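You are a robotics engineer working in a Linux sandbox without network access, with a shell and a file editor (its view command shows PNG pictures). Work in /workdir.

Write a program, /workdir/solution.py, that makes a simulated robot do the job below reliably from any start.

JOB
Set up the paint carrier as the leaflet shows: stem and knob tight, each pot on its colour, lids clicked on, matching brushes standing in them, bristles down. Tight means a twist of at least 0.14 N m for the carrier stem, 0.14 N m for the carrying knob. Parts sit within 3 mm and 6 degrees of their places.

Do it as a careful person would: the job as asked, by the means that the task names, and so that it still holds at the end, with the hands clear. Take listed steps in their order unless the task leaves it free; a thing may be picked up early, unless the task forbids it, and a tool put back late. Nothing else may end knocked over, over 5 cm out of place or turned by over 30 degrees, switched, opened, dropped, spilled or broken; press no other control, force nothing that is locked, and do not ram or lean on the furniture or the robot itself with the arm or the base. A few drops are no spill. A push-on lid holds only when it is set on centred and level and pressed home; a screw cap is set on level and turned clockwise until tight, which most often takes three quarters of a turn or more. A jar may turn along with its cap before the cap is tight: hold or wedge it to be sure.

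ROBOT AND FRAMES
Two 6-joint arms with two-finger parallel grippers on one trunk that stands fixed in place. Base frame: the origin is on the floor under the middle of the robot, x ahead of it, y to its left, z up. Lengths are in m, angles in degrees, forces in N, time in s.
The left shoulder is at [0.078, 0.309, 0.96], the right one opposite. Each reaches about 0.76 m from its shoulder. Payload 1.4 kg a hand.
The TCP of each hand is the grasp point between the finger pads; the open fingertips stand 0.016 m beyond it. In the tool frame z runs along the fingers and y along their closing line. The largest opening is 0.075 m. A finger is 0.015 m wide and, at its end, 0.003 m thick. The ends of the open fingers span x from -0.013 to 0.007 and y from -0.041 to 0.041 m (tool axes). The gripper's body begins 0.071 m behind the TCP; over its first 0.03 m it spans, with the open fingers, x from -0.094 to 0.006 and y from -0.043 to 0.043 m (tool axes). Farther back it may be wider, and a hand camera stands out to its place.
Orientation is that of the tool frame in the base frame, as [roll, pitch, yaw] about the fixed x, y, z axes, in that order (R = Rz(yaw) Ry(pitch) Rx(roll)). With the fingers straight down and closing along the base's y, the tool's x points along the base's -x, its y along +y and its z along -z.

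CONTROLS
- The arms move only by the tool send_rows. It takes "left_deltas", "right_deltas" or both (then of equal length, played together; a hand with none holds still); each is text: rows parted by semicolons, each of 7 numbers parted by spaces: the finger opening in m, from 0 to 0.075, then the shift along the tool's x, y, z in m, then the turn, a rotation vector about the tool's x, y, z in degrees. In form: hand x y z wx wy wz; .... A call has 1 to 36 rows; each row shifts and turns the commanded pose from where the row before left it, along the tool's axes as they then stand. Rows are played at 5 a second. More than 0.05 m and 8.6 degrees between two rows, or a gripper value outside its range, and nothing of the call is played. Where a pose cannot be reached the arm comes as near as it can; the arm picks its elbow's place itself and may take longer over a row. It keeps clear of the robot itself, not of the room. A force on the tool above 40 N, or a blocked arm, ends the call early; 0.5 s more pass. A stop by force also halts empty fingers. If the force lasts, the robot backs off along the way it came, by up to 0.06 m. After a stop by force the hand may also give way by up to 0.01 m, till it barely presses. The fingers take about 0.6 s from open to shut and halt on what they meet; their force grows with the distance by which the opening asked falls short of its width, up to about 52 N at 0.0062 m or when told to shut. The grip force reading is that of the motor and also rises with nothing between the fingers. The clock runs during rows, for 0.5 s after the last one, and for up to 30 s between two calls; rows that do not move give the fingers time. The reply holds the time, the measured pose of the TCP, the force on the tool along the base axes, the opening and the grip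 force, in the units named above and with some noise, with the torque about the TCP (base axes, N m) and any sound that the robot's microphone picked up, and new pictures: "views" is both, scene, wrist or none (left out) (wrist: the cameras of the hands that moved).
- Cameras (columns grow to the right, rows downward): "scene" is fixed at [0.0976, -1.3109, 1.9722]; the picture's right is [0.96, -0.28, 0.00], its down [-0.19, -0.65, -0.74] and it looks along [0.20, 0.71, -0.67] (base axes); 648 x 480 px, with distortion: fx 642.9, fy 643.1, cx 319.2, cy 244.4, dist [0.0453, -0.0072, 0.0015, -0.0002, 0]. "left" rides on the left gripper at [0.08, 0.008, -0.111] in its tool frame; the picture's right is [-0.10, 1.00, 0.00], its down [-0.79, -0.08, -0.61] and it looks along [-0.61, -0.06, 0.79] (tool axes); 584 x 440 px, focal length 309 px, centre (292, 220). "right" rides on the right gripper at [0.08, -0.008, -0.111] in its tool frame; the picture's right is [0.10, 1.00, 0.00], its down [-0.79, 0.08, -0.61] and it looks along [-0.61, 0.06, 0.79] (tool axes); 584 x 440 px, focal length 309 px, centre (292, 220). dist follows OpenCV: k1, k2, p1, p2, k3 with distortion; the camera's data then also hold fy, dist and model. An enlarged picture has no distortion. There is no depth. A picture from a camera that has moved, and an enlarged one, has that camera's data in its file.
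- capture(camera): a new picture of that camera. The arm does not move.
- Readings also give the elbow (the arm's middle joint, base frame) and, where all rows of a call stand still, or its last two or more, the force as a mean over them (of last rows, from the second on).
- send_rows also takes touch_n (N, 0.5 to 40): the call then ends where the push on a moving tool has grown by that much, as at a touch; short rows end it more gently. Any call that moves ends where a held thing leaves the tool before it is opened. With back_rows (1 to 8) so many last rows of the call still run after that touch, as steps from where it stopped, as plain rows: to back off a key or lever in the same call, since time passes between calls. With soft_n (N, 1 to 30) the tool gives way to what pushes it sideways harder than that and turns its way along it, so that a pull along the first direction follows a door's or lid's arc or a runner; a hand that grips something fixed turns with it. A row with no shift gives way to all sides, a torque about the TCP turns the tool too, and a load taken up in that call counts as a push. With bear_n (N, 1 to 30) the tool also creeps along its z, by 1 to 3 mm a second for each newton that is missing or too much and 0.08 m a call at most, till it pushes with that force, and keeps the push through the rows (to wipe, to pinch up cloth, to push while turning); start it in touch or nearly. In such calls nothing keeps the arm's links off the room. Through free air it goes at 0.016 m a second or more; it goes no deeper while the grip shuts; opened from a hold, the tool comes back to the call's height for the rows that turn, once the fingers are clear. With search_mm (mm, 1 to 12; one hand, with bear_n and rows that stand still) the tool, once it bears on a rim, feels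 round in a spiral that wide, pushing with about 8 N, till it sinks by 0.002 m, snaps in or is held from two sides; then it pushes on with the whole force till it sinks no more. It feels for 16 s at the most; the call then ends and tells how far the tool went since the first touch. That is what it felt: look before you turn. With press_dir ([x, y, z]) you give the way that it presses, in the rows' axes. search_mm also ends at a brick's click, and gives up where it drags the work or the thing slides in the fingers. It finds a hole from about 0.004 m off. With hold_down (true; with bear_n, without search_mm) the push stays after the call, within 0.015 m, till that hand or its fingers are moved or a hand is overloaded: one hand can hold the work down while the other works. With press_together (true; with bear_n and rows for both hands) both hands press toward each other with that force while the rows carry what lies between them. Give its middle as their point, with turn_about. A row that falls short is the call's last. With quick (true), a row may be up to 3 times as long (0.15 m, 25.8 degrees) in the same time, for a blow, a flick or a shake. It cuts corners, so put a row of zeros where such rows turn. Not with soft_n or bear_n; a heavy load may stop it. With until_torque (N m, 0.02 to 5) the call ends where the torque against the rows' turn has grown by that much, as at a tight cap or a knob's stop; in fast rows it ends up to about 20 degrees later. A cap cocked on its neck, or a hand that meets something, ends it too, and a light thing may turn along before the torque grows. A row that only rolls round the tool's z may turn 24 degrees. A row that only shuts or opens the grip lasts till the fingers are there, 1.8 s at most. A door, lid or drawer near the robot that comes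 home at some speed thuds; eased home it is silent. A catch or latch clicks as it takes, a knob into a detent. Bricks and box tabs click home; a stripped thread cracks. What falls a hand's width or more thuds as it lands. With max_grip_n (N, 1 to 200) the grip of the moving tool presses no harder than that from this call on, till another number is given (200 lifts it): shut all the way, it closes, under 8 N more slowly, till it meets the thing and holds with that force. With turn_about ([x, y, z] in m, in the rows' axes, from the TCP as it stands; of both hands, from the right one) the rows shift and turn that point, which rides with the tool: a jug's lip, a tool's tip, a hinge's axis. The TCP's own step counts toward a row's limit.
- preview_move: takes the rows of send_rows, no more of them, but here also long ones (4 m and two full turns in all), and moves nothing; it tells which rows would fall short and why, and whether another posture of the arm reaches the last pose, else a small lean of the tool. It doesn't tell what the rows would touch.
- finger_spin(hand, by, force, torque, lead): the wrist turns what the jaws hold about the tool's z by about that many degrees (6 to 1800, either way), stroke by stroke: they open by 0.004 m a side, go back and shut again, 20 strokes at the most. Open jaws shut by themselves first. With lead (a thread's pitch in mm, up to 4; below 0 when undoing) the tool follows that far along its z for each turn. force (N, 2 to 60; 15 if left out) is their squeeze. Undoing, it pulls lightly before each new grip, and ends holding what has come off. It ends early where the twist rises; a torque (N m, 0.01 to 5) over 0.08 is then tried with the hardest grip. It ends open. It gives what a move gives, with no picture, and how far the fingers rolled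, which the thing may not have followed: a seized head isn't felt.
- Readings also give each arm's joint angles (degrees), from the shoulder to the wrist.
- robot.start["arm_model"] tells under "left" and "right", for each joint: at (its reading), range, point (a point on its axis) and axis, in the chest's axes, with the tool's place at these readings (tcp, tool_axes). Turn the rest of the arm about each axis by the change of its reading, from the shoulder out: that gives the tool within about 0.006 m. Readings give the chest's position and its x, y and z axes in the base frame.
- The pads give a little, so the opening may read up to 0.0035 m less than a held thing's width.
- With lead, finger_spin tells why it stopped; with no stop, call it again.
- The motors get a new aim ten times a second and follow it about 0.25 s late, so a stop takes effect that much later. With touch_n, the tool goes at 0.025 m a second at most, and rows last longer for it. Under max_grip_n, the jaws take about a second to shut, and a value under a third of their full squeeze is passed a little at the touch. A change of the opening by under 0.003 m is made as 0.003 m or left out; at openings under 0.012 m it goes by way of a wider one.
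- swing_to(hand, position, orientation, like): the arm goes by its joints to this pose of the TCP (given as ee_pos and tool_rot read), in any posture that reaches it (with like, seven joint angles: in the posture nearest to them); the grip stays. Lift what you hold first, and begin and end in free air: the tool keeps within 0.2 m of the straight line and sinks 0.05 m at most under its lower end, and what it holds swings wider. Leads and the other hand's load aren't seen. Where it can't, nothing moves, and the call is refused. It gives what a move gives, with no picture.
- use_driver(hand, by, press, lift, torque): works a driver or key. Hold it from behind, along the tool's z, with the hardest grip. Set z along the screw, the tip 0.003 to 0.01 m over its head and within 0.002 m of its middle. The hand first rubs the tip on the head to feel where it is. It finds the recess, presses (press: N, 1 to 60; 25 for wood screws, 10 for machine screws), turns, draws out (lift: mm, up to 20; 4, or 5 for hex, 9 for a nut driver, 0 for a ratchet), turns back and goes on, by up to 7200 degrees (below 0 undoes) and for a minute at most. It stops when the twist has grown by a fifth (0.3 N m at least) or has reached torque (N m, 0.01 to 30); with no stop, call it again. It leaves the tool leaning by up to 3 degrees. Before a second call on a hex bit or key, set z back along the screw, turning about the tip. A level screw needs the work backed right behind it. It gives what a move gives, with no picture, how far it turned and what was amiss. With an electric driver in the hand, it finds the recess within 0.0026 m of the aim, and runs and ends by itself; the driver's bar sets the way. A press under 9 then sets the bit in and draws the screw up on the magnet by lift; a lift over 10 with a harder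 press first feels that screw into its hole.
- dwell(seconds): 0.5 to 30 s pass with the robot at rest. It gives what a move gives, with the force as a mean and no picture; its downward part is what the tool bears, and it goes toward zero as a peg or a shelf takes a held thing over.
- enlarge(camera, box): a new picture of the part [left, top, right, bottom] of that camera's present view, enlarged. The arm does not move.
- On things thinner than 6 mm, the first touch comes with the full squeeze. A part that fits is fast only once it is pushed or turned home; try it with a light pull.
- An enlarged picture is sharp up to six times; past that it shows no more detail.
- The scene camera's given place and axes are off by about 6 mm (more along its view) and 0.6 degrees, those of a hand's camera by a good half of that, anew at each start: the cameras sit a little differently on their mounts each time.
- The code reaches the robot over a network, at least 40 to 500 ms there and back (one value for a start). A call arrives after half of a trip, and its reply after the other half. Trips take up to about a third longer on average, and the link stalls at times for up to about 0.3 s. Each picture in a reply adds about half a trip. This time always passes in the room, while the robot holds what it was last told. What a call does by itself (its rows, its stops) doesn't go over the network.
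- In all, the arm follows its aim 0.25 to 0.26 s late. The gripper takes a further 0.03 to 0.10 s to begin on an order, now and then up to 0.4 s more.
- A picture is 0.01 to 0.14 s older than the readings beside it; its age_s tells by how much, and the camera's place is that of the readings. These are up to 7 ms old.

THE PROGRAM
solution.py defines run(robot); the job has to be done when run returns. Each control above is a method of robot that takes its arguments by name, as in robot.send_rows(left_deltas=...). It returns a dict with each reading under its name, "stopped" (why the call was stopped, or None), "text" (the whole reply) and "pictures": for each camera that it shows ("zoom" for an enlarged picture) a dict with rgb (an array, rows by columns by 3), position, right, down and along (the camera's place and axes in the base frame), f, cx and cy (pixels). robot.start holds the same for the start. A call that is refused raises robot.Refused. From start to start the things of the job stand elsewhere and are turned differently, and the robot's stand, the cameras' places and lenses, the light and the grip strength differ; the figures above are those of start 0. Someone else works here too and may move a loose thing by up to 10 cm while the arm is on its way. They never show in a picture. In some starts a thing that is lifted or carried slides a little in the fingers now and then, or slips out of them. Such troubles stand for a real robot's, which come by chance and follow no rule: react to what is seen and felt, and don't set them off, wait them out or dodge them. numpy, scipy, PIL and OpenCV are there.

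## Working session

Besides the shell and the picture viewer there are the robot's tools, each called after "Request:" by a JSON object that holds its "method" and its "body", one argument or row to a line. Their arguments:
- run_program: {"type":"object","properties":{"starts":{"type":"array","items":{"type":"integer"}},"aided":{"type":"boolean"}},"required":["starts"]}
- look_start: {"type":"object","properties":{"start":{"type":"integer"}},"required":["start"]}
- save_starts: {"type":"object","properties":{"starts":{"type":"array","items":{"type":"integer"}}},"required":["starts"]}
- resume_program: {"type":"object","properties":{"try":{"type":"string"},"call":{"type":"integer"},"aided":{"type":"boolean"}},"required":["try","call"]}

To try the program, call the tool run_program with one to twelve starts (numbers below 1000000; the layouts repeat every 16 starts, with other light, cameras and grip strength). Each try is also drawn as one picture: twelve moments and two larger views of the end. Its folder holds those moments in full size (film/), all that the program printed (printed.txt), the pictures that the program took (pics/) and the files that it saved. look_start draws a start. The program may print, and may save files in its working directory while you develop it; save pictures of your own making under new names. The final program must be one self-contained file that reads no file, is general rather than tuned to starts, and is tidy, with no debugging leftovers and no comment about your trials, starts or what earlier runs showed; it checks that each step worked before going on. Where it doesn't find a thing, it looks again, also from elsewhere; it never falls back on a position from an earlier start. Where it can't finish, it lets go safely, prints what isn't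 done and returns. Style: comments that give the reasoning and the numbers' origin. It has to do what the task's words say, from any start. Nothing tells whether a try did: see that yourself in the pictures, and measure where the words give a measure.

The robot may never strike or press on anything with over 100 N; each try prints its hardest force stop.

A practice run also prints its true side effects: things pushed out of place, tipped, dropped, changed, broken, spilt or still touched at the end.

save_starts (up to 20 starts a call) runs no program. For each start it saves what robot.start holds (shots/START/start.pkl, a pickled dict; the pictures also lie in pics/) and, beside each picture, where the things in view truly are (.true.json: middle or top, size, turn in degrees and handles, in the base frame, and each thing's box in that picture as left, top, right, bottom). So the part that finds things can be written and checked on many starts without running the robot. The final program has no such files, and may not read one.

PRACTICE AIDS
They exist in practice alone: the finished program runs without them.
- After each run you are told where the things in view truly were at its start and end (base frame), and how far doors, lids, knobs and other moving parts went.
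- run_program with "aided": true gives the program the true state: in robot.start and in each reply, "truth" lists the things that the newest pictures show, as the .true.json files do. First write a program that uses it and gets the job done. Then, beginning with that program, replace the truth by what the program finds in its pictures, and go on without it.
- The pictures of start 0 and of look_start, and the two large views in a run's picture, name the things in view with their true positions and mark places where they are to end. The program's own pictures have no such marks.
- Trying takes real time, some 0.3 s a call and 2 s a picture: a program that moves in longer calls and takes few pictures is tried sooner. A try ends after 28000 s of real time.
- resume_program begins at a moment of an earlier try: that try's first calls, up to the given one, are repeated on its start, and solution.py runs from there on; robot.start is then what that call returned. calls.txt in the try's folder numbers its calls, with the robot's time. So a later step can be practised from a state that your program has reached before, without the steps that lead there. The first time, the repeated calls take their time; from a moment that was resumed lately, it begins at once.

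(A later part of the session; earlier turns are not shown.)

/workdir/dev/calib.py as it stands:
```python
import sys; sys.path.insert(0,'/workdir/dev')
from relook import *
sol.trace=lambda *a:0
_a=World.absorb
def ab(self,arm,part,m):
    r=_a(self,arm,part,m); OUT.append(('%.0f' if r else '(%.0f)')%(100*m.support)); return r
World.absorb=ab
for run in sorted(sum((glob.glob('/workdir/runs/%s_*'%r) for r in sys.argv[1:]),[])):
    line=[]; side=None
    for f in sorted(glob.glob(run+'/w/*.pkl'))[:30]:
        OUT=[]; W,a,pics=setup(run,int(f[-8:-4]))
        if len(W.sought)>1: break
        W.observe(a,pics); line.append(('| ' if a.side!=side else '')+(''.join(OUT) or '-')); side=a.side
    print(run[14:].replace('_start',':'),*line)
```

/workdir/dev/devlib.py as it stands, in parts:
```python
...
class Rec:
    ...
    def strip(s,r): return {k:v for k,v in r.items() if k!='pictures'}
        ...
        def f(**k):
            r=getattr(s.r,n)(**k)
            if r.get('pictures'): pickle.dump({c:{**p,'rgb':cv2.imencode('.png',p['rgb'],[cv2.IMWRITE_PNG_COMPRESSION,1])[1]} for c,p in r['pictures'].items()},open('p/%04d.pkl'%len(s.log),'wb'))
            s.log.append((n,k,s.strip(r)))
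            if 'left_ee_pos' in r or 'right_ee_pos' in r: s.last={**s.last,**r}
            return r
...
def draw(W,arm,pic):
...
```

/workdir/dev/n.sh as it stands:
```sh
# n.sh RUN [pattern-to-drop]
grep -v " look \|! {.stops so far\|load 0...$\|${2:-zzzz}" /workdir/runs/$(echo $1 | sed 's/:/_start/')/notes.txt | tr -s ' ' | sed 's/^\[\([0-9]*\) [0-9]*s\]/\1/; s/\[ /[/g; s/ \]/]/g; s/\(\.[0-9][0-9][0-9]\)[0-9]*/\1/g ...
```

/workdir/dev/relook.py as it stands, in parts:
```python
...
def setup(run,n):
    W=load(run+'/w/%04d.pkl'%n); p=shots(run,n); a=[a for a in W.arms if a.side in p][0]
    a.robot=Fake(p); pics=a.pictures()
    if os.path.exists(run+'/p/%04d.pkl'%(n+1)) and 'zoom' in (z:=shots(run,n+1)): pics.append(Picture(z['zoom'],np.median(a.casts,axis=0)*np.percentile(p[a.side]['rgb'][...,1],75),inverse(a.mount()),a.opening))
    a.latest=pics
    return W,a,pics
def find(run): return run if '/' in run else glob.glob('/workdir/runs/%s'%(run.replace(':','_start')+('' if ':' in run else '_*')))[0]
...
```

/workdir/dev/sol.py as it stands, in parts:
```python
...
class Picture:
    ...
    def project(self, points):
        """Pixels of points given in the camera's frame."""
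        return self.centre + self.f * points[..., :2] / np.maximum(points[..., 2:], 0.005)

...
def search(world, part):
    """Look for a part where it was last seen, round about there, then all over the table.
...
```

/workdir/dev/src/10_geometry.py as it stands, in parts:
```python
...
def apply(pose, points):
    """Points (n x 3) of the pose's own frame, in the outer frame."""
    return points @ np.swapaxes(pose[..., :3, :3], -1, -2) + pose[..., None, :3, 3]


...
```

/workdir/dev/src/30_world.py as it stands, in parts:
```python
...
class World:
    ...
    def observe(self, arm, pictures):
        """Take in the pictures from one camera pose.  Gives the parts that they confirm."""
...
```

Request:
{"method": "run_program", "body": {
  "starts": [200,212,213,214,215,216,217,218,219,220,221,222]
}}

```text
start 200: the program ran to its end; ended at 1606 s after 910 calls; force stops 0; side effects: none; picture: runs/044_start200/film.png
truly, at the start (base frame, m): carrier base middle [0.271, -0.015, 0.761], turned 16.0 degrees; red pot middle [0.422, 0.41, 0.771], turned -86.0 degrees; red stubby brush middle [0.401, -0.262, 0.756], turned -90.0 degrees; yellow pot middle [0.329, 0.232, 0.771], turned -86.0 degrees; yellow stubby brush middle [0.401, -0.358, 0.756], turned -90.0 degrees; green pot middle [0.571, 0.264, 0.767], turned -136.0 degrees; green stubby brush middle [0.401, -0.214, 0.756], turned -90.0 degrees; blue pot middle [0.317, 0.403, 0.771], turned -86.0 degrees; blue stubby brush middle [0.401, -0.31, 0.756], turned -90.0 degrees; purple pot middle [0.553, 0.359, 0.767], turned 120.0 degrees; purple stubby brush middle [0.401, -0.406, 0.756], turned -90.0 degrees; funnel lid middle [0.213, 0.396, 0.752], turned 94.0 degrees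; funnel lid middle [0.218, 0.311, 0.752], turned 94.0 degrees; funnel lid middle [0.224, 0.225, 0.752], turned 94.0 degrees; funnel lid middle [0.24, -0.224, 0.752], turned 90.0 degrees; funnel lid middle [0.23, -0.305, 0.752], turned 166.0 degrees
truly, at the end (base frame, m): carrier base middle [0.258, -0.021, 0.761], turned -123.0 degrees; red pot middle [0.201, 0.016, 0.779], turned 75.0 degrees; red stubby brush middle [0.202, 0.016, 0.824], turned 2.0 degrees; yellow pot middle [0.205, -0.063, 0.779], turned 103.0 degrees; yellow stubby brush middle [0.205, -0.063, 0.824], turned 58.0 degrees; green pot middle [0.283, -0.084, 0.779], turned 137.0 degrees; green stubby brush middle [0.282, -0.084, 0.824], turned 138.0 degrees; blue pot middle [0.326, -0.017, 0.779], turned -159.0 degrees; blue stubby brush middle [0.325, -0.016, 0.824], turned -143.0 degrees; purple pot middle [0.275, 0.045, 0.779], turned 158.0 degrees; purple stubby brush middle [0.275, 0.045, 0.824], turned 18.0 degrees; funnel lid middle [0.205, -0.063, 0.801], turned -78.0 degrees; funnel lid middle [0.201, 0.016, 0.801], turned -180.0 degrees; funnel lid middle [0.275, 0.045, 0.801], turned -152.0 degrees; funnel lid middle [0.326, -0.017, 0.801], turned 79.0 degrees; funnel lid middle [0.283, -0.084, 0.801], turned 116.0 degrees
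Setback: the stem is not seen where it was
The carrier is set up.

start 212: the program ran to its end; ended at 1470 s after 870 calls; force stops 0; side effects: none; picture: runs/044_start212/film.png
truly, at the start (base frame, m): carrier base middle [0.375, -0.043, 0.761], turned -179.0 degrees; red pot middle [0.448, 0.36, 0.771], turned -89.0 degrees; red stubby brush middle [0.421, -0.308, 0.756], turned -97.0 degrees; yellow pot middle [0.347, 0.185, 0.771], turned -89.0 degrees; yellow stubby brush middle [0.409, -0.404, 0.756], turned -97.0 degrees; green pot middle [0.413, 0.274, 0.771], turned 118.0 degrees; green stubby brush middle [0.427, -0.261, 0.756], turned -97.0 degrees; blue pot middle [0.343, 0.357, 0.771], turned -89.0 degrees; blue stubby brush middle [0.415, -0.356, 0.756], turned -97.0 degrees; purple pot middle [0.421, 0.19, 0.771], turned 161.0 degrees; purple stubby brush middle [0.403, -0.451, 0.756], turned -97.0 degrees; funnel lid middle [0.238, 0.355, 0.752], turned 91.0 degrees; funnel lid middle [0.24, 0.269, 0.752], turned 91.0 degrees; funnel lid middle [0.242, 0.183, 0.752], turned 91.0 degrees; funnel lid middle [0.266, -0.251, 0.752], turned 83.0 degrees; funnel lid middle [0.255, -0.336, 0.752], turned 83.0 degrees
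truly, at the end (base frame, m): carrier base middle [0.368, -0.04, 0.761], turned -75.0 degrees; red pot middle [0.302, -0.058, 0.779], turned 30.0 degrees; red stubby brush middle [0.302, -0.057, 0.824], turned 39.0 degrees; yellow pot middle [0.364, -0.108, 0.779], turned -110.0 degrees; yellow stubby brush middle [0.364, -0.108, 0.824], turned -102.0 degrees; green pot middle [0.431, -0.064, 0.779], turned 80.0 degrees; green stubby brush middle [0.431, -0.064, 0.824], turned -165.0 degrees; blue pot middle [0.411, 0.013, 0.779], turned 2.0 degrees; blue stubby brush middle [0.411, 0.014, 0.824], turned 35.0 degrees; purple pot middle [0.331, 0.017, 0.779], turned -93.0 degrees; purple stubby brush middle [0.331, 0.017, 0.824], turned 46.0 degrees; funnel lid middle [0.364, -0.108, 0.801], turned 14.0 degrees; funnel lid middle [0.411, 0.013, 0.801], turned -103.0 degrees; funnel lid middle [0.431, -0.064, 0.801], turned -43.0 degrees; funnel lid middle [0.302, -0.058, 0.801], turned -94.0 degrees; funnel lid middle [0.331, 0.017, 0.801], turned -40.0 degrees
The carrier is set up.

start 213: the program ran to its end; ended at 1643 s after 1006 calls; force stops 0; side effects: none; picture: runs/044_start213/film.png
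truly, at the start (base frame, m): carrier base middle [0.467, 0.005, 0.761], turned -73.0 degrees; red pot middle [0.68, 0.429, 0.767], turned 14.0 degrees; red stubby brush middle [0.519, -0.282, 0.756], turned -96.0 degrees; yellow pot middle [0.44, 0.204, 0.771], turned -90.0 degrees; yellow stubby brush middle [0.509, -0.378, 0.756], turned -96.0 degrees; green pot middle [0.528, 0.305, 0.771], turned -178.0 degrees; green stubby brush middle [0.524, -0.234, 0.756], turned -96.0 degrees; blue pot middle [0.44, 0.376, 0.771], turned -90.0 degrees; blue stubby brush middle [0.514, -0.33, 0.756], turned -96.0 degrees; purple pot middle [0.725, 0.256, 0.767], turned -80.0 degrees; purple stubby brush middle [0.504, -0.425, 0.756], turned -96.0 degrees; funnel lid middle [0.335, 0.376, 0.752], turned 90.0 degrees; funnel lid middle [0.335, 0.29, 0.752], turned 90.0 degrees; funnel lid middle [0.335, 0.204, 0.752], turned 90.0 degrees; funnel lid middle [0.363, -0.228, 0.752], turned 84.0 degrees; funnel lid middle [0.34, -0.332, 0.752], turned -2.0 degrees
truly, at the end (base frame, m): carrier base middle [0.475, 0.022, 0.761], turned 149.0 degrees; red pot middle [0.51, 0.081, 0.779], turned -67.0 degrees; red stubby brush middle [0.51, 0.08, 0.824], turned -100.0 degrees; yellow pot middle [0.43, 0.073, 0.779], turned 118.0 degrees; yellow stubby brush middle [0.43, 0.075, 0.824], turned 28.0 degrees; green pot middle [0.412, -0.004, 0.779], turned 56.0 degrees; green stubby brush middle [0.412, -0.004, 0.824], turned 50.0 degrees; blue pot middle [0.481, -0.045, 0.779], turned 152.0 degrees; blue stubby brush middle [0.482, -0.045, 0.824], turned -160.0 degrees; purple pot middle [0.541, 0.007, 0.779], turned 94.0 degrees; purple stubby brush middle [0.541, 0.007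, 0.824], turned -90.0 degrees; funnel lid middle [0.412, -0.004, 0.801], turned -57.0 degrees; funnel lid middle [0.541, 0.007, 0.801], turned -103.0 degrees; funnel lid middle [0.481, -0.045, 0.801], turned -153.0 degrees; funnel lid middle [0.51, 0.081, 0.801], turned -53.0 degrees; funnel lid middle [0.43, 0.073, 0.801], turned 180.0 degrees
Setback: the left hand has no room or reach for this grip on the red pot
The carrier is set up.

start 214: the program ran to its end; ended at 1499 s after 935 calls; force stops 0; side effects: none; picture: runs/044_start214/film.png
truly, at the start (base frame, m): carrier base middle [0.387, -0.114, 0.761], turned -161.0 degrees; red pot middle [0.545, 0.276, 0.771], turned -90.0 degrees; red stubby brush middle [0.502, -0.361, 0.756], turned -86.0 degrees; yellow pot middle [0.44, 0.104, 0.771], turned -90.0 degrees; yellow stubby brush middle [0.508, -0.457, 0.756], turned -86.0 degrees; green pot middle [0.56, 0.093, 0.771], turned -61.0 degrees; green stubby brush middle [0.498, -0.313, 0.756], turned -86.0 degrees; blue pot middle [0.44, 0.276, 0.771], turned -90.0 degrees; blue stubby brush middle [0.505, -0.409, 0.756], turned -86.0 degrees; purple pot middle [0.729, 0.158, 0.767], turned 137.0 degrees; purple stubby brush middle [0.511, -0.505, 0.756], turned -86.0 degrees; funnel lid middle [0.335, 0.276, 0.752], turned 90.0 degrees; funnel lid middle [0.335, 0.19, 0.752], turned 90.0 degrees; funnel lid middle [0.335, 0.104, 0.752], turned 90.0 degrees; funnel lid middle [0.338, -0.334, 0.752], turned 94.0 degrees; funnel lid middle [0.325, -0.443, 0.752], turned -10.0 degrees
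truly, at the end (base frame, m): carrier base middle [0.382, -0.116, 0.761], turned 0.0 degrees; red pot middle [0.382, -0.185, 0.779], turned 16.0 degrees; red stubby brush middle [0.382, -0.185, 0.824], turned 130.0 degrees; yellow pot middle [0.446, -0.137, 0.779], turned -34.0 degrees; yellow stubby brush middle [0.447, -0.137, 0.824], turned -170.0 degrees; green pot middle [0.422, -0.062, 0.779], turned 90.0 degrees; green stubby brush middle [0.422, -0.063, 0.824], turned -10.0 degrees; blue pot middle [0.343, -0.061, 0.779], turned 68.0 degrees; blue stubby brush middle [0.343, -0.061, 0.824], turned -29.0 degrees; purple pot middle [0.318, -0.137, 0.779], turned -42.0 degrees; purple stubby brush middle [0.318, -0.137, 0.824], turned 130.0 degrees; funnel lid middle [0.422, -0.062, 0.801], turned -7.0 degrees; funnel lid middle [0.318, -0.137, 0.801], turned 36.0 degrees; funnel lid middle [0.382, -0.185, 0.801], turned -15.0 degrees; funnel lid middle [0.446, -0.137, 0.801], turned 109.0 degrees; funnel lid middle [0.343, -0.061, 0.801], turned -35.0 degrees
The carrier is set up.

start 215: the program ran to its end; ended at 1572 s after 928 calls; force stops 0; side effects: none; picture: runs/044_start215/film.png
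truly, at the start (base frame, m): carrier base middle [0.516, -0.099, 0.761], turned 21.0 degrees; red pot middle [0.587, 0.318, 0.771], turned 61.0 degrees; red stubby brush middle [0.577, -0.362, 0.756], turned -94.0 degrees; yellow pot middle [0.487, 0.124, 0.771], turned -90.0 degrees; yellow stubby brush middle [0.571, -0.457, 0.756], turned -94.0 degrees; green pot middle [0.544, 0.213, 0.771], turned 104.0 degrees; green stubby brush middle [0.581, -0.314, 0.756], turned -94.0 degrees; blue pot middle [0.488, 0.296, 0.771], turned -90.0 degrees; blue stubby brush middle [0.574, -0.409, 0.756], turned -94.0 degrees; purple pot middle [0.703, 0.178, 0.767], turned 111.0 degrees; purple stubby brush middle [0.567, -0.505, 0.756], turned -94.0 degrees; funnel lid middle [0.383, 0.296, 0.752], turned 90.0 degrees; funnel lid middle [0.382, 0.21, 0.752], turned 90.0 degrees; funnel lid middle [0.382, 0.124, 0.752], turned 90.0 degrees; funnel lid middle [0.419, -0.312, 0.752], turned 86.0 degrees; funnel lid middle [0.463, -0.419, 0.752], turned 87.0 degrees
truly, at the end (base frame, m): carrier base middle [0.504, -0.088, 0.761], turned 62.0 degrees; red pot middle [0.564, -0.121, 0.779], turned -148.0 degrees; red stubby brush middle [0.564, -0.121, 0.824], turned -178.0 degrees; yellow pot middle [0.553, -0.041, 0.779], turned 76.0 degrees; yellow stubby brush middle [0.554, -0.041, 0.824], turned 13.0 degrees; green pot middle [0.474, -0.027, 0.779], turned 67.0 degrees; green stubby brush middle [0.473, -0.027, 0.824], turned 12.0 degrees; blue pot middle [0.437, -0.097, 0.779], turned -78.0 degrees; blue stubby brush middle [0.437, -0.097, 0.824], turned 143.0 degrees; purple pot middle [0.492, -0.156, 0.779], turned 160.0 degrees; purple stubby brush middle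 [0.492, -0.155, 0.824], turned 144.0 degrees; funnel lid middle [0.564, -0.121, 0.801], turned -140.0 degrees; funnel lid middle [0.492, -0.156, 0.801], turned -147.0 degrees; funnel lid middle [0.437, -0.097, 0.801], turned 35.0 degrees; funnel lid middle [0.474, -0.027, 0.801], turned 155.0 degrees; funnel lid middle [0.553, -0.041, 0.801], turned -32.0 degrees
The carrier is set up.

start 216: the program ran to its end; ended at 1861 s after 1037 calls; force stops 0; side effects: none; picture: runs/044_start216/film.png
truly, at the start (base frame, m): carrier base middle [0.271, -0.015, 0.761], turned 16.0 degrees; red pot middle [0.422, 0.41, 0.771], turned -86.0 degrees; red stubby brush middle [0.401, -0.262, 0.756], turned -90.0 degrees; yellow pot middle [0.329, 0.232, 0.771], turned -86.0 degrees; yellow stubby brush middle [0.401, -0.358, 0.756], turned -90.0 degrees; green pot middle [0.571, 0.265, 0.767], turned -136.0 degrees; green stubby brush middle [0.401, -0.214, 0.756], turned -90.0 degrees; blue pot middle [0.317, 0.403, 0.771], turned -86.0 degrees; blue stubby brush middle [0.401, -0.31, 0.756], turned -90.0 degrees; purple pot middle [0.553, 0.359, 0.767], turned 120.0 degrees; purple stubby brush middle [0.401, -0.406, 0.756], turned -90.0 degrees; funnel lid middle [0.213, 0.397, 0.752], turned 94.0 degrees; funnel lid middle [0.218, 0.311, 0.752], turned 94.0 degrees; funnel lid middle [0.224, 0.225, 0.752], turned 94.0 degrees; funnel lid middle [0.24, -0.224, 0.752], turned 90.0 degrees; funnel lid middle [0.23, -0.305, 0.752], turned 167.0 degrees
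truly, at the end (base frame, m): carrier base middle [0.268, -0.031, 0.761], turned -122.0 degrees; red pot middle [0.21, 0.005, 0.779], turned 88.0 degrees; red stubby brush middle [0.21, 0.005, 0.824], turned 7.0 degrees; yellow pot middle [0.215, -0.074, 0.779], turned 96.0 degrees; yellow stubby brush middle [0.215, -0.074, 0.824], turned 48.0 degrees; green pot middle [0.293, -0.094, 0.779], turned 132.0 degrees; green stubby brush middle [0.292, -0.095, 0.824], turned 142.0 degrees; blue pot middle [0.335, -0.026, 0.779], turned -163.0 degrees; blue stubby brush middle [0.335, -0.027, 0.824], turned -152.0 degrees; purple pot middle [0.284, 0.035, 0.779], turned 161.0 degrees; purple stubby brush middle [0.284, 0.034, 0.824], turned 17.0 degrees; funnel lid middle [0.215, -0.074, 0.801], turned -83.0 degrees; funnel lid middle [0.21, 0.005, 0.801], turned -174.0 degrees; funnel lid middle [0.284, 0.035, 0.801], turned -147.0 degrees; funnel lid middle [0.335, -0.026, 0.801], turned 87.0 degrees; funnel lid middle [0.293, -0.094, 0.801], turned 108.0 degrees
Setback: the green brush is not seen standing straight in its pot
Setback: the green brush is not seen where it was
The carrier is set up.

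start 217: the program ran to its end; ended at 2005 s after 1002 calls; force stops 0; side effects: none; picture: runs/044_start217/film.png
truly, at the start (base frame, m): carrier base middle [0.472, 0.01, 0.761], turned -79.0 degrees; red pot middle [0.561, 0.381, 0.771], turned 160.0 degrees; red stubby brush middle [0.545, -0.255, 0.756], turned -86.0 degrees; yellow pot middle [0.478, 0.221, 0.771], turned -92.0 degrees; yellow stubby brush middle [0.552, -0.351, 0.756], turned -86.0 degrees; green pot middle [0.7, 0.312, 0.767], turned 50.0 degrees; green stubby brush middle [0.542, -0.208, 0.756], turned -86.0 degrees; blue pot middle [0.484, 0.393, 0.771], turned -92.0 degrees; blue stubby brush middle [0.549, -0.303, 0.756], turned -86.0 degrees; purple pot middle [0.56, 0.207, 0.771], turned -7.0 degrees; purple stubby brush middle [0.556, -0.399, 0.756], turned -86.0 degrees; funnel lid middle [0.379, 0.397, 0.752], turned 88.0 degrees; funnel lid middle [0.376, 0.311, 0.752], turned 88.0 degrees; funnel lid middle [0.373, 0.225, 0.752], turned 88.0 degrees; funnel lid middle [0.382, -0.229, 0.752], turned 94.0 degrees; funnel lid middle [0.364, -0.32, 0.752], turned -53.0 degrees
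truly, at the end (base frame, m): carrier base middle [0.466, 0.016, 0.761], turned -12.0 degrees; red pot middle [0.452, -0.05, 0.779], turned -167.0 degrees; red stubby brush middle [0.451, -0.05, 0.824], turned 129.0 degrees; yellow pot middle [0.525, -0.018, 0.779], turned -29.0 degrees; yellow stubby brush middle [0.525, -0.018, 0.824], turned -173.0 degrees; green pot middle [0.517, 0.061, 0.779], turned -133.0 degrees; green stubby brush middle [0.517, 0.062, 0.824], turned 8.0 degrees; blue pot middle [0.438, 0.078, 0.779], turned -19.0 degrees; blue stubby brush middle [0.438, 0.077, 0.824], turned -3.0 degrees; purple pot middle [0.399, 0.009, 0.779], turned 21.0 degrees; purple stubby brush middle [0.398, 0.008, 0.824], turned 137.0 degrees; funnel lid middle [0.452, -0.05, 0.801], turned -69.0 degrees; funnel lid middle [0.525, -0.018, 0.801], turned -122.0 degrees; funnel lid middle [0.399, 0.009, 0.801], turned -110.0 degrees; funnel lid middle [0.438, 0.078, 0.801], turned 19.0 degrees; funnel lid middle [0.517, 0.061, 0.801], turned 172.0 degrees
Setback: the right camera does not find the carrier's base
Setback: the left hand has no room or reach for this grip on the yellow pot
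The carrier is set up.

start 218: the program ran to its end; ended at 1597 s after 987 calls; force stops 0; side effects: none; picture: runs/044_start218/film.png
truly, at the start (base frame, m): carrier base middle [0.489, -0.061, 0.761], turned -176.0 degrees; red pot middle [0.599, 0.336, 0.771], turned -90.0 degrees; red stubby brush middle [0.564, -0.318, 0.756], turned -98.0 degrees; yellow pot middle [0.494, 0.165, 0.771], turned -90.0 degrees; yellow stubby brush middle [0.551, -0.413, 0.756], turned -98.0 degrees; green pot middle [0.554, 0.257, 0.771], turned 24.0 degrees; green stubby brush middle [0.571, -0.271, 0.756], turned -98.0 degrees; blue pot middle [0.494, 0.337, 0.771], turned -90.0 degrees; blue stubby brush middle [0.558, -0.366, 0.756], turned -98.0 degrees; purple pot middle [0.609, 0.179, 0.771], turned -78.0 degrees; purple stubby brush middle [0.545, -0.461, 0.756], turned -98.0 degrees; funnel lid middle [0.389, 0.337, 0.752], turned 90.0 degrees; funnel lid middle [0.389, 0.251, 0.752], turned 90.0 degrees; funnel lid middle [0.389, 0.165, 0.752], turned 90.0 degrees; funnel lid middle [0.41, -0.259, 0.752], turned 82.0 degrees; funnel lid middle [0.376, -0.345, 0.752], turned 96.0 degrees
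truly, at the end (base frame, m): carrier base middle [0.478, -0.054, 0.761], turned 68.0 degrees; red pot middle [0.542, -0.079, 0.779], turned 65.0 degrees; red stubby brush middle [0.542, -0.079, 0.824], turned -168.0 degrees; yellow pot middle [0.522, -0.001, 0.779], turned 148.0 degrees; yellow stubby brush middle [0.523, -0.001, 0.824], turned -3.0 degrees; green pot middle [0.442, 0.004, 0.779], turned -69.0 degrees; green stubby brush middle [0.442, 0.004, 0.824], turned -11.0 degrees; blue pot middle [0.412, -0.07, 0.779], turned 147.0 degrees; blue stubby brush middle [0.413, -0.069, 0.824], turned 129.0 degrees; purple pot middle [0.473, -0.122, 0.779], turned 20.0 degrees; purple stubby brush middle [0.473, -0.122, 0.824], turned 128.0 degrees; funnel lid middle [0.412, -0.07, 0.801], turned 103.0 degrees; funnel lid middle [0.473, -0.122, 0.801], turned -174.0 degrees; funnel lid middle [0.442, 0.004, 0.801], turned -88.0 degrees; funnel lid middle [0.542, -0.079, 0.801], turned -126.0 degrees; funnel lid middle [0.522, -0.001, 0.801], turned -168.0 degrees
The carrier is set up.

start 219: the program ran to its end; ended at 1634 s after 1078 calls; force stops 0; side effects: none; picture: runs/044_start219/film.png
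truly, at the start (base frame, m): carrier base middle [0.498, -0.008, 0.761], turned -105.0 degrees; red pot middle [0.558, 0.402, 0.771], turned 105.0 degrees; red stubby brush middle [0.554, -0.254, 0.756], turned -88.0 degrees; yellow pot middle [0.493, 0.231, 0.771], turned -89.0 degrees; yellow stubby brush middle [0.557, -0.35, 0.756], turned -88.0 degrees; green pot middle [0.562, 0.286, 0.771], turned -159.0 degrees; green stubby brush middle [0.552, -0.206, 0.756], turned -88.0 degrees; blue pot middle [0.489, 0.403, 0.771], turned -89.0 degrees; blue stubby brush middle [0.555, -0.302, 0.756], turned -88.0 degrees; purple pot middle [0.566, 0.21, 0.771], turned 14.0 degrees; purple stubby brush middle [0.559, -0.398, 0.756], turned -88.0 degrees; funnel lid middle [0.384, 0.4, 0.752], turned 91.0 degrees; funnel lid middle [0.386, 0.314, 0.752], turned 91.0 degrees; funnel lid middle [0.388, 0.229, 0.752], turned 91.0 degrees; funnel lid middle [0.391, -0.222, 0.752], turned 92.0 degrees; funnel lid middle [0.395, -0.308, 0.752], turned 92.0 degrees
truly, at the end (base frame, m): carrier base middle [0.493, 0.021, 0.761], turned -112.0 degrees; red pot middle [0.43, 0.046, 0.779], turned 83.0 degrees; red stubby brush middle [0.43, 0.046, 0.824], turned 100.0 degrees; yellow pot middle [0.45, -0.032, 0.779], turned -78.0 degrees; yellow stubby brush middle [0.45, -0.032, 0.824], turned 90.0 degrees; green pot middle [0.53, -0.037, 0.779], turned -39.0 degrees; green stubby brush middle [0.53, -0.034, 0.824], turned -171.0 degrees; blue pot middle [0.56, 0.038, 0.779], turned -54.0 degrees; blue stubby brush middle [0.56, 0.039, 0.824], turned -19.0 degrees; purple pot middle [0.498, 0.089, 0.779], turned 96.0 degrees; purple stubby brush middle [0.496, 0.087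, 0.824], turned -29.0 degrees; funnel lid middle [0.45, -0.032, 0.801], turned 129.0 degrees; funnel lid middle [0.53, -0.037, 0.801], turned -148.0 degrees; funnel lid middle [0.498, 0.089, 0.801], turned -112.0 degrees; funnel lid middle [0.43, 0.046, 0.801], turned 63.0 degrees; funnel lid middle [0.56, 0.038, 0.801], turned -61.0 degrees
Setback: the left hand has no room or reach for this grip on the stem
The carrier is set up.

start 220: the program ran to its end; ended at 1584 s after 994 calls; force stops 0; side effects: none; picture: runs/044_start220/film.png
truly, at the start (base frame, m): carrier base middle [0.513, -0.118, 0.761], turned 18.0 degrees; red pot middle [0.563, 0.273, 0.771], turned -158.0 degrees; red stubby brush middle [0.558, -0.375, 0.756], turned -93.0 degrees; yellow pot middle [0.483, 0.098, 0.771], turned -91.0 degrees; yellow stubby brush middle [0.553, -0.471, 0.756], turned -93.0 degrees; green pot middle [0.559, 0.127, 0.771], turned 38.0 degrees; green stubby brush middle [0.56, -0.327, 0.756], turned -93.0 degrees; blue pot middle [0.485, 0.27, 0.771], turned -91.0 degrees; blue stubby brush middle [0.555, -0.423, 0.756], turned -93.0 degrees; purple pot middle [0.709, 0.206, 0.767], turned 53.0 degrees; purple stubby brush middle [0.55, -0.519, 0.756], turned -93.0 degrees; funnel lid middle [0.38, 0.271, 0.752], turned 89.0 degrees; funnel lid middle [0.379, 0.185, 0.752], turned 89.0 degrees; funnel lid middle [0.378, 0.099, 0.752], turned 89.0 degrees; funnel lid middle [0.399, -0.329, 0.752], turned 87.0 degrees; funnel lid middle [0.425, -0.429, 0.752], turned -166.0 degrees
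truly, at the end (base frame, m): carrier base middle [0.503, -0.098, 0.761], turned -2.0 degrees; red pot middle [0.501, -0.166, 0.779], turned -75.0 degrees; red stubby brush middle [0.501, -0.166, 0.824], turned 139.0 degrees; yellow pot middle [0.567, -0.121, 0.779], turned 16.0 degrees; yellow stubby brush middle [0.567, -0.123, 0.824], turned 178.0 degrees; green pot middle [0.544, -0.045, 0.779], turned -59.0 degrees; green stubby brush middle [0.544, -0.045, 0.824], turned 9.0 degrees; blue pot middle [0.465, -0.042, 0.779], turned -137.0 degrees; blue stubby brush middle [0.465, -0.042, 0.824], turned 9.0 degrees; purple pot middle [0.438, -0.117, 0.779], turned 14.0 degrees; purple stubby brush middle [0.438, -0.117, 0.824], turned 139.0 degrees; funnel lid middle [0.438, -0.117, 0.801], turned 123.0 degrees; funnel lid middle [0.465, -0.042, 0.801], turned 48.0 degrees; funnel lid middle [0.501, -0.166, 0.801], turned -87.0 degrees; funnel lid middle [0.544, -0.045, 0.801], turned 100.0 degrees; funnel lid middle [0.567, -0.121, 0.801], turned 13.0 degrees
Setback: the fingers shut to 0.0468 m, which is not the knob's width
Setback: the fingers shut to 0.0173 m, which is not the blue brush's width
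The carrier is set up.

start 221: the program ran to its end; ended at 1533 s after 886 calls; force stops 0; side effects: none; picture: runs/044_start221/film.png
truly, at the start (base frame, m): carrier base middle [0.398, -0.038, 0.761], turned -94.0 degrees; red pot middle [0.591, 0.38, 0.767], turned 136.0 degrees; red stubby brush middle [0.462, -0.264, 0.756], turned -87.0 degrees; yellow pot middle [0.375, 0.216, 0.771], turned -89.0 degrees; yellow stubby brush middle [0.466, -0.36, 0.756], turned -87.0 degrees; green pot middle [0.488, 0.304, 0.771], turned 46.0 degrees; green stubby brush middle [0.459, -0.216, 0.756], turned -87.0 degrees; blue pot middle [0.371, 0.388, 0.771], turned -89.0 degrees; blue stubby brush middle [0.464, -0.312, 0.756], turned -87.0 degrees; purple pot middle [0.48, 0.218, 0.771], turned -89.0 degrees; purple stubby brush middle [0.469, -0.408, 0.756], turned -87.0 degrees; funnel lid middle [0.266, 0.385, 0.752], turned 91.0 degrees; funnel lid middle [0.268, 0.299, 0.752], turned 91.0 degrees; funnel lid middle [0.27, 0.213, 0.752], turned 91.0 degrees; funnel lid middle [0.299, -0.234, 0.752], turned 93.0 degrees; funnel lid middle [0.272, -0.315, 0.752], turned -149.0 degrees
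truly, at the end (base frame, m): carrier base middle [0.393, -0.034, 0.761], turned 95.0 degrees; red pot middle [0.46, -0.028, 0.779], turned -42.0 degrees; red stubby brush middle [0.46, -0.027, 0.824], turned -165.0 degrees; yellow pot middle [0.408, 0.032, 0.779], turned -39.0 degrees; yellow stubby brush middle [0.408, 0.031, 0.824], turned 5.0 degrees; green pot middle [0.335, 0.002, 0.779], turned -110.0 degrees; green stubby brush middle [0.335, 0.002, 0.824], turned -7.0 degrees; blue pot middle [0.341, -0.078, 0.779], turned 102.0 degrees; blue stubby brush middle [0.342, -0.077, 0.824], turned 144.0 degrees; purple pot middle [0.419, -0.096, 0.779], turned 163.0 degrees; purple stubby brush middle [0.419, -0.097, 0.824], turned 145.0 degrees; funnel lid middle [0.46, -0.028, 0.801], turned -8.0 degrees; funnel lid middle [0.408, 0.032, 0.801], turned 38.0 degrees; funnel lid middle [0.335, 0.002, 0.801], turned 2.0 degrees; funnel lid middle [0.419, -0.096, 0.801], turned 37.0 degrees; funnel lid middle [0.341, -0.078, 0.801], turned 94.0 degrees
The carrier is set up.

start 222: the program ran to its end; ended at 1343 s after 829 calls; force stops 0; side effects: none; picture: runs/044_start222/film.png
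truly, at the start (base frame, m): carrier base middle [0.367, -0.168, 0.761], turned -77.0 degrees; red pot middle [0.482, 0.241, 0.771], turned 39.0 degrees; red stubby brush middle [0.466, -0.406, 0.756], turned -91.0 degrees; yellow pot middle [0.378, 0.045, 0.771], turned -87.0 degrees; yellow stubby brush middle [0.465, -0.502, 0.756], turned -91.0 degrees; green pot middle [0.478, 0.047, 0.771], turned 45.0 degrees; green stubby brush middle [0.466, -0.358, 0.756], turned -91.0 degrees; blue pot middle [0.368, 0.217, 0.771], turned -87.0 degrees; blue stubby brush middle [0.465, -0.454, 0.756], turned -91.0 degrees; purple pot middle [0.616, 0.191, 0.767], turned -95.0 degrees; purple stubby brush middle [0.464, -0.55, 0.756], turned -91.0 degrees; funnel lid middle [0.263, 0.211, 0.752], turned 93.0 degrees; funnel lid middle [0.268, 0.125, 0.752], turned 93.0 degrees; funnel lid middle [0.273, 0.039, 0.752], turned 93.0 degrees; funnel lid middle [0.305, -0.367, 0.752], turned 89.0 degrees; funnel lid middle [0.277, -0.447, 0.752], turned -1.0 degrees
truly, at the end (base frame, m): carrier base middle [0.364, -0.168, 0.761], turned -136.0 degrees; red pot middle [0.318, -0.118, 0.779], turned -7.0 degrees; red stubby brush middle [0.318, -0.117, 0.824], turned 34.0 degrees; yellow pot middle [0.303, -0.197, 0.779], turned 95.0 degrees; yellow stubby brush middle [0.303, -0.197, 0.824], turned -177.0 degrees; green pot middle [0.373, -0.235, 0.779], turned 167.0 degrees; green stubby brush middle [0.373, -0.234, 0.824], turned -176.0 degrees; blue pot middle [0.431, -0.179, 0.779], turned 111.0 degrees; blue stubby brush middle [0.431, -0.179, 0.824], turned -177.0 degrees; purple pot middle [0.397, -0.107, 0.779], turned 163.0 degrees; purple stubby brush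 middle [0.397, -0.107, 0.824], turned 45.0 degrees; funnel lid middle [0.318, -0.118, 0.801], turned 103.0 degrees; funnel lid middle [0.431, -0.179, 0.801], turned 48.0 degrees; funnel lid middle [0.397, -0.107, 0.801], turned 53.0 degrees; funnel lid middle [0.303, -0.197, 0.801], turned 144.0 degrees; funnel lid middle [0.373, -0.235, 0.801], turned -48.0 degrees
The carrier is set up.
```

```bash
cd /workdir; python3 dev/calib.py 044 | cut -c1-150; for s in 200 212 213 214 215 216 217 218 219 220 221 222; do echo $s $(grep inspect runs/044_start$s/notes.txt | awk '{print $NF}'); done; grep "inspect\|gauge.*brush" runs/044_start219/notes.txt | tr -s ' '; sh dev/n.sh 044:220 | grep -B6 -A3 SETBACK
```

```text
044:200 | - 98 96 98 99 98 96 91 - - 95 | 99 99 99 98 92 97 (84)(84)(84) - - 95
044:212 | 100 97 100 99 98 99 89 99 100 92 | 99 98 98 97 99 99 99 98 100 96
044:213 | 99 99 96 98 96 98 96 100 100 96 | 99 98 99 97 96 99 98 100 100 95
044:214 | 99 98 98 96 91 99 99 100 100 94 | 99 97 99 97 91 97 98 100 100 94
044:215 | - - - - - 99 96 96 99 97 98 97 100 99 95 | 99 91 97 97 100 98 99 100 100 96
044:216 | - 97 99 99 99 98 97 93 - - 96 | 99 99 99 99 92 98 90 - - 94
044:217 | - - - - - - - - - - (77) - - - - - - - - - - - - - - - - - 88 97
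044:218 | 99 97 97 98 98 97 91 100 100 93 | 100 97 98 98 93 98 98 100 100 96
044:219 | 97 94 97 99 89 97 91 99 100 93 | 100 94 96 98 99 93 93 99 99 97
044:220 | - - - - - 99 99 99 99 100 99 98 99 100 96 | 99 - 98 98 98 98 98 100 99 95
044:221 | 100 98 98 94 99 98 97 100 100 94 | 100 99 99 96 97 98 97 100 100 95
044:222 | - 99 99 100 99 99 100 99 100 100 95 | 100 99 99 99 99 99 92 100 100 96
200 0.2 1.6 0.5 1.0 0.4
212 0.4 1.1 1.2 2.2 0.5
213 0.3 3.8 1.0 0.3 0.7
214 1.6 1.0 0.5 0.6 0.4
215 1.6 1.8 1.0 0.4 1.2
216 0.1 0.3 8.0 0.1 0.7 3.3 0.8 0.4
217 0.7 1.6 0.5 0.3 0.7
218 1.3 1.7 0.9 0.2 0.6
219 0.7 0.7 4.5 0.4 4.6
220 1.2 2.5 0.5 1.3 0.7
221 0.2 0.4 0.4 0.4 0.2
222 0.1 0.1 0.2 0.5 0.1
[827 1274s] gauge red brush [ 0.18 -0.52 -1.83] 1.4 0.75
[898 1358s] gauge purple brush [-0.61 0.23 -0.9 ] 3.3 0.74
[933 1406s] gauge yellow brush [-0.06 0.08 -0.88] 0.6 0.70
[963 1451s] gauge blue brush [ 0.33 0.02 -2.18] 0.6 0.69
[1055 1590s] gauge green brush [ 0.66 0.19 -0.43] 3.5 0.73
[1077 1628s] inspect red brush 4 [ 1.54 -0.62 -0.44] 0.7
[1077 1628s] inspect yellow brush 4 [ 1.1 -1.83 0.03] 0.7
[1077 1628s] inspect green brush 4 [2.59 0.76 0.15] 4.5
[1077 1628s] inspect blue brush 4 [ 2.66 -0.06 0.08] 0.4
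[1077 1628s] inspect purple brush 4 [-0.01 -1.42 0.43] 4.6
180 stroke -72 [3.1 1.3 3.6] inf [-0.4 -0.32 1.] 140 [0.1 0.06 -0.13]
184 gauge stem [0.78 0.49 2.64] 0.2 0.88
186 ! {'stopped': 'stopped in row 3 (right hand): the torque grew by the amount asked; the commanded pose is now the measured one'}
186 stroke -72 [0.1 -1.2 1.] inf [1.14 0.43 -3.77] 123 [0. -0.04 -0.07]
188 gauge stem [-0.14 -0.3 -0.01] 0.4 0.83
188 MOVE 0.3 knob right None lean 20 turn 0.0 None
198 SETBACK the fingers shut to 0.046 m, which is not the knob's width
201 MOVE 3.3 knob right None lean 20 turn 0.0 None
211 load 0.88 [-0. 0.03 0.05 -0.73 0.87 0.41]
211 held [-0.06 0. 0.02 -1.03 -0.64 -0.19] 0.039
--
881 lower [0.51 0.62 46.21] [-0.12 -0.04 1.07] -0.33
882 lower [0.5 0.64 43.35] [-0.44 -0.61 1.01] -0.33
883 lower [0.01 0.87 -0.51] [-2.23 0.47 1.41] -0.33
885 in [0.4 1.31 0.03] 0.4
887 gauge purple brush [-0.33 -0.38 0.98] 0.5 0.78
887 MOVE 2.3 blue brush right 3 lean -62 turn 0.0 None
895 SETBACK the fingers shut to 0.017 m, which is not the blue brush's width
898 MOVE 5.3 blue brush right 3 lean -62 turn 0.0 None
908 load 0.82 [-0.02 0.06 -0. -0.34 0.94 0.46]
908 held [-0.05 -0.02 -0.04 -1.06 -0.24 -0.21] 0.009
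```

```bash
cd /workdir; cat > dev/leans.py <<'E'
import sys,glob,re
for run in sorted(sum((glob.glob('/workdir/runs/%s_*'%r) for r in sys.argv[2:]),[])):
    cur=None; D={}
    for l in open(run+'/notes.txt'):
        l=re.sub(r' +',' ',l.strip()).replace('[ ','[')
        if m:=re.search(r'MOVE \S+ (\w+) brush (\w+) .* lean (\S+) turn (\S+)',l):
            if float(m[4])==0: cur=m[1]; D[cur]={'n':l.split()[0][1:],'arm':m[2][0]+m[3]}
        elif cur and (m:=re.search(r'\] (in|line_up) (.*)',l)): D[cur][m[1]]=m[2]
        elif m:=re.search(r'gauge (\w+) brush .*\] (\S+)',l): D[m[1]]['g']=m[2]
        elif m:=re.search(r'inspect (\w+) brush .*\] (\S+)',l):
            if float(m[2])>float(sys.argv[1]) and m[1] in D: print(run[14:].replace('_start',':'),m[1],*[k+' '+v for k,v in D[m[1]].items()],'END',m[2])
E
python3 dev/leans.py 1.9 043 044
```

```text
043:200 red n 799 arm r-62 line_up [-0.36 -0.28 55.11] 0.3 in [-0.47 1.71 0.47] 0.6 g 0.5 END 4.4
044:212 blue n 744 arm r-62 line_up [-0.02 0.3 55.35] 0.1 in [-1. 0.83 0.17] 0.2 g 0.7 END 2.2
044:213 yellow n 786 arm r-62 line_up [-0.31 -0.11 55.01] 0.4 in [0.09 3.8 1.17] 2.4 g 3.1 END 3.8
044:216 green n 798 arm r-62 line_up [-0.25 -0.72 56.25] 0.1 in [0.14 1.01 0.21] 0.3 g 0.3 END 8.0
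044:216 green n 969 arm r45 line_up [-0.74 -0.04 55.41] 0.2 in [1.84 2.45 1.49] 0.4 g 0.9 END 3.3
044:219 green n 978 arm r-62 line_up [0.25 0.93 56.83] 0.2 in [-0.23 6.78 0.86] 2.1 g 3.5 END 4.5
044:219 purple n 827 arm r-62 line_up [-0.32 0.81 56.18] 0.2 in [3.98 -3.35 1.12] 1.1 g 3.3 END 4.6
044:220 yellow n 939 arm r-62 line_up [0.63 -0.06 56.26] 0.3 in [0.32 3.54 0.5 ] 1.0 g 2.3 END 2.5
```

```bash
cd /workdir; sh dev/n.sh 044:219 | awk '$1>=978 && $1<=1056' | cut -c1-90; echo; sh dev/n.sh 044:219 | awk '$1>=885 && $1<=898' | cut -c1-90
```

```text
978 MOVE 3.5 green brush right 2 lean -62 turn 0.0 None
990 held [-0.01 -0.07 0.02 -0.64 -0.1 -0.39] 0.009
996 line_up [-0.31 -0.11 54.99] 0.5
997 lower [-0.31 -0.36 52.36] [-3.34 0.32 0.66] -0.4
998 lower [-0.12 -0.22 49.74] [-2.65 0.43 0.97] -0.4
999 lower [0.13 -0.15 48.56] [-0.32 0.16 0.9] -0.4
1000 lower [-0.04 -0.25 46.13] [-0.49 0.1 0.68] -0.4
1001 lower [0.51 -0.28 43.34] [-1.44 0.36 0.83] -0.4
1002 lower [-0.29 -0.54 1.15] [0.11 -0.26 0.73] -0.4
1003 lower [-0.59 -0.46 -0.33] [-3.11 0.1 1.62] -0.4
1005 load 0.90 [8.34 0.95 0.36 2.13 -17.78 5.91]
1005 in [-2.18 18.48 2.15] 8.4
1012 load 0.87 [-3.46 -0.05 -0.37 -0.1 8.14 -3.37]
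1012 line_up [1.83 -9.85 56.98] 3.8
1020 line_up [-0.15 0.66 54.83] 0.7
1021 lower [0.06 0.92 54.08] [1.31 -0.11 1.64] 0.2
1022 lower [-0.2 0.96 53.75] [0.83 -0.12 2.37] 0.2
1023 lower [-0.3 0.82 53.57] [-0.46 -0.49 3.29] 0.2
1024 lower [-0.68 1.65 53.23] [-0.38 -0.66 3.76] 0.2
1025 lower [-0.73 2.12 53.29] [-0.88 -1.1 4.33] 0.2
1027 in [0. -0.56 53.1] 1.9
1036 line_up [-0.92 -0.52 54.19] 0.4
1040 line_up [0.25 0.93 56.83] 0.2
1041 lower [-0.68 0.34 54.76] [-3.99 -0.14 0.56] 0.52
1042 lower [-0.17 0.19 52.14] [-1.41 0.12 0.19] 0.52
1043 lower [-0.11 -0.18 51.31] [-0.36 -0.05 1.15] 0.52
1044 lower [-0.05 1.01 50.02] [-0.29 0.32 1.55] 0.52
1045 lower [-0.16 2.12 49.37] [-0.44 0.32 2.41] 0.52
1046 lower [-0.4 3.81 48.06] [0.31 0.29 1.97] 0.52
1047 lower [0.39 2.22 44.36] [-4.01 0.47 0.28] 0.52
1048 lower [0.17 2.11 1.22] [-3.34 0.1 3.21] 0.52
1049 lower [0.03 3.12 1.06] [1.61 0.03 2.7] 0.52
1050 lower [0.03 3.49 0.91] [-4.24 0.5 3.29] 0.52
1051 lower [0.23 4.07 0.14] [-4.24 0.25 3.5] 0.52
1053 in [-0.23 6.78 0.86] 2.1
1055 gauge green brush [0.66 0.19 -0.43] 3.5 0.73

887 line_up [-0.32 0.81 56.18] 0.2
888 lower [-0.38 -0.26 54.22] [-0.34 -0.75 0.62] 0.43
889 lower [-0.66 -0.29 51.81] [-1. -2.01 0.6] 0.43
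890 lower [-0.44 -0.82 49.68] [-0.59 -1.28 0.89] 0.43
891 lower [0.58 -1.46 49.15] [-0.51 -0.25 1.49] 0.43
892 lower [1.5 -1.61 47.46] [-0.19 -1.05 0.89] 0.43
893 lower [1.56 -2.01 44.76] [-0.33 -0.11 1.25] 0.43
894 lower [2.24 -2.47 0.43] [-0.71 -2.51 1.78] 0.43
896 in [3.98 -3.35 1.12] 1.1
898 gauge purple brush [-0.61 0.23 -0.9] 3.3 0.74
898 MOVE 4.5 yellow brush right 1 lean -62 turn 0.0 None
```

```bash
cd /workdir; ls runs/044_start219/w | awk -F. '$1>=990 && $1<=1056' | tr '\n' ' '; python3 dev/relook.py 044:219 995z 1004z 1011z 1039z 1052z 1055 | cut -c1-100
```

```text
0992.pkl 0995.pkl 1004.pkl 1011.pkl 1019.pkl 1026.pkl 1035.pkl 1039.pkl 1052.pkl 1055.pkl load 0.76
995 ['base', 'green brush'] miss []
load 0.90 [  8.34   0.95   0.36   2.13 -17.78   5.91]
1004 ['base', 'green brush'] miss []
load 0.87 [-3.46 -0.05 -0.37 -0.1   8.14 -3.37]
1011 ['base', 'green brush'] miss []
load 0.83
1039 ['base', 'green brush'] miss []
load 0.81
1052 ['base', 'green brush'] miss []
1055 ['base'] miss []
```

View /workdir/dev/m.png

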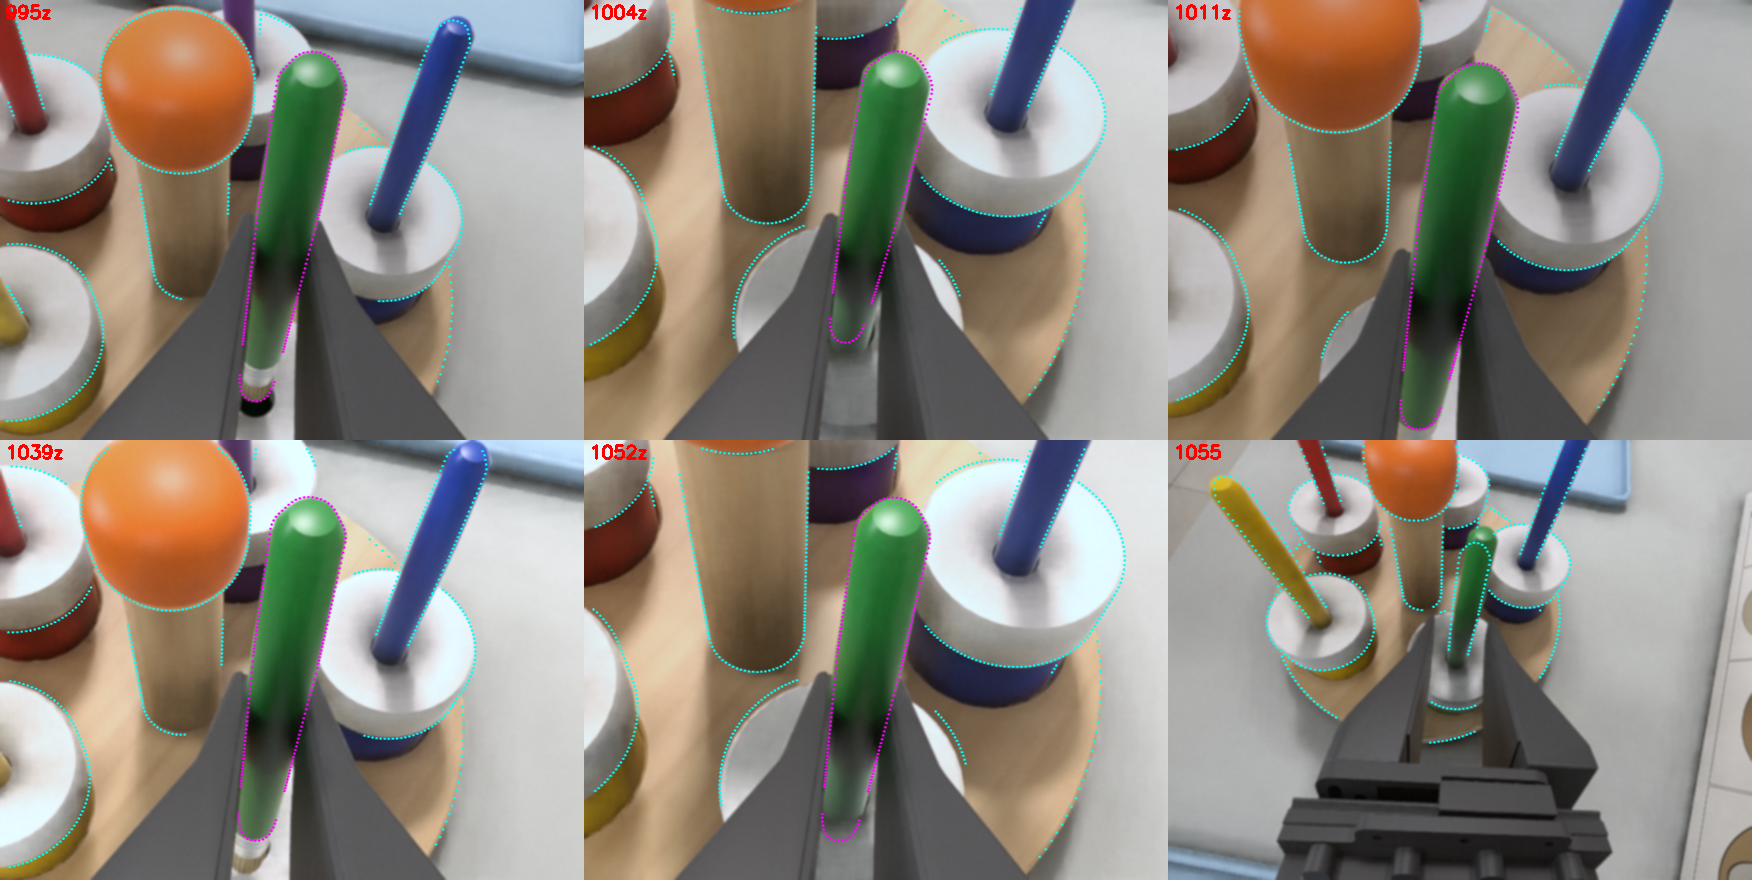

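```bash
cd /workdir; cat > /tmp/z.py <<'E'
import sys; sys.path.insert(0,'/workdir/dev')
from relook import *
ims=[]
for r,n in (('044:219',995),('044:219',989),('044:219',886),('044:213',793)):
    fs=[int(f[-8:-4]) for f in sorted(glob.glob(find(r)+'/w/*.pkl'))]; n=min(f for f in fs if f>=n)
    W,a,pics=setup(find(r),n)
    while a.holding is None: n=min(f for f in fs if f>n); W,a,pics=setup(find(r),n)
    W.observe(a,pics); im=draw(W,a,pics[-1]); c=pics[-1].project(apply(a.holding.pose,np.array([[0,0,.055]])))[0].astype(int)
    im=cv2.copyMakeBorder(im,200,200,200,200,0); ims.append(cv2.resize(im[c[1]+90:c[1]+290,c[0]+150:c[0]+250],None,fx=3,fy=3,interpolation=cv2.INTER_CUBIC))
cv2.imwrite('/workdir/dev/m.png',np.hstack(ims))
E
python3 /tmp/z.py
```

```text
load 0.76
load 0.80
load 0.83
load 0.78
```

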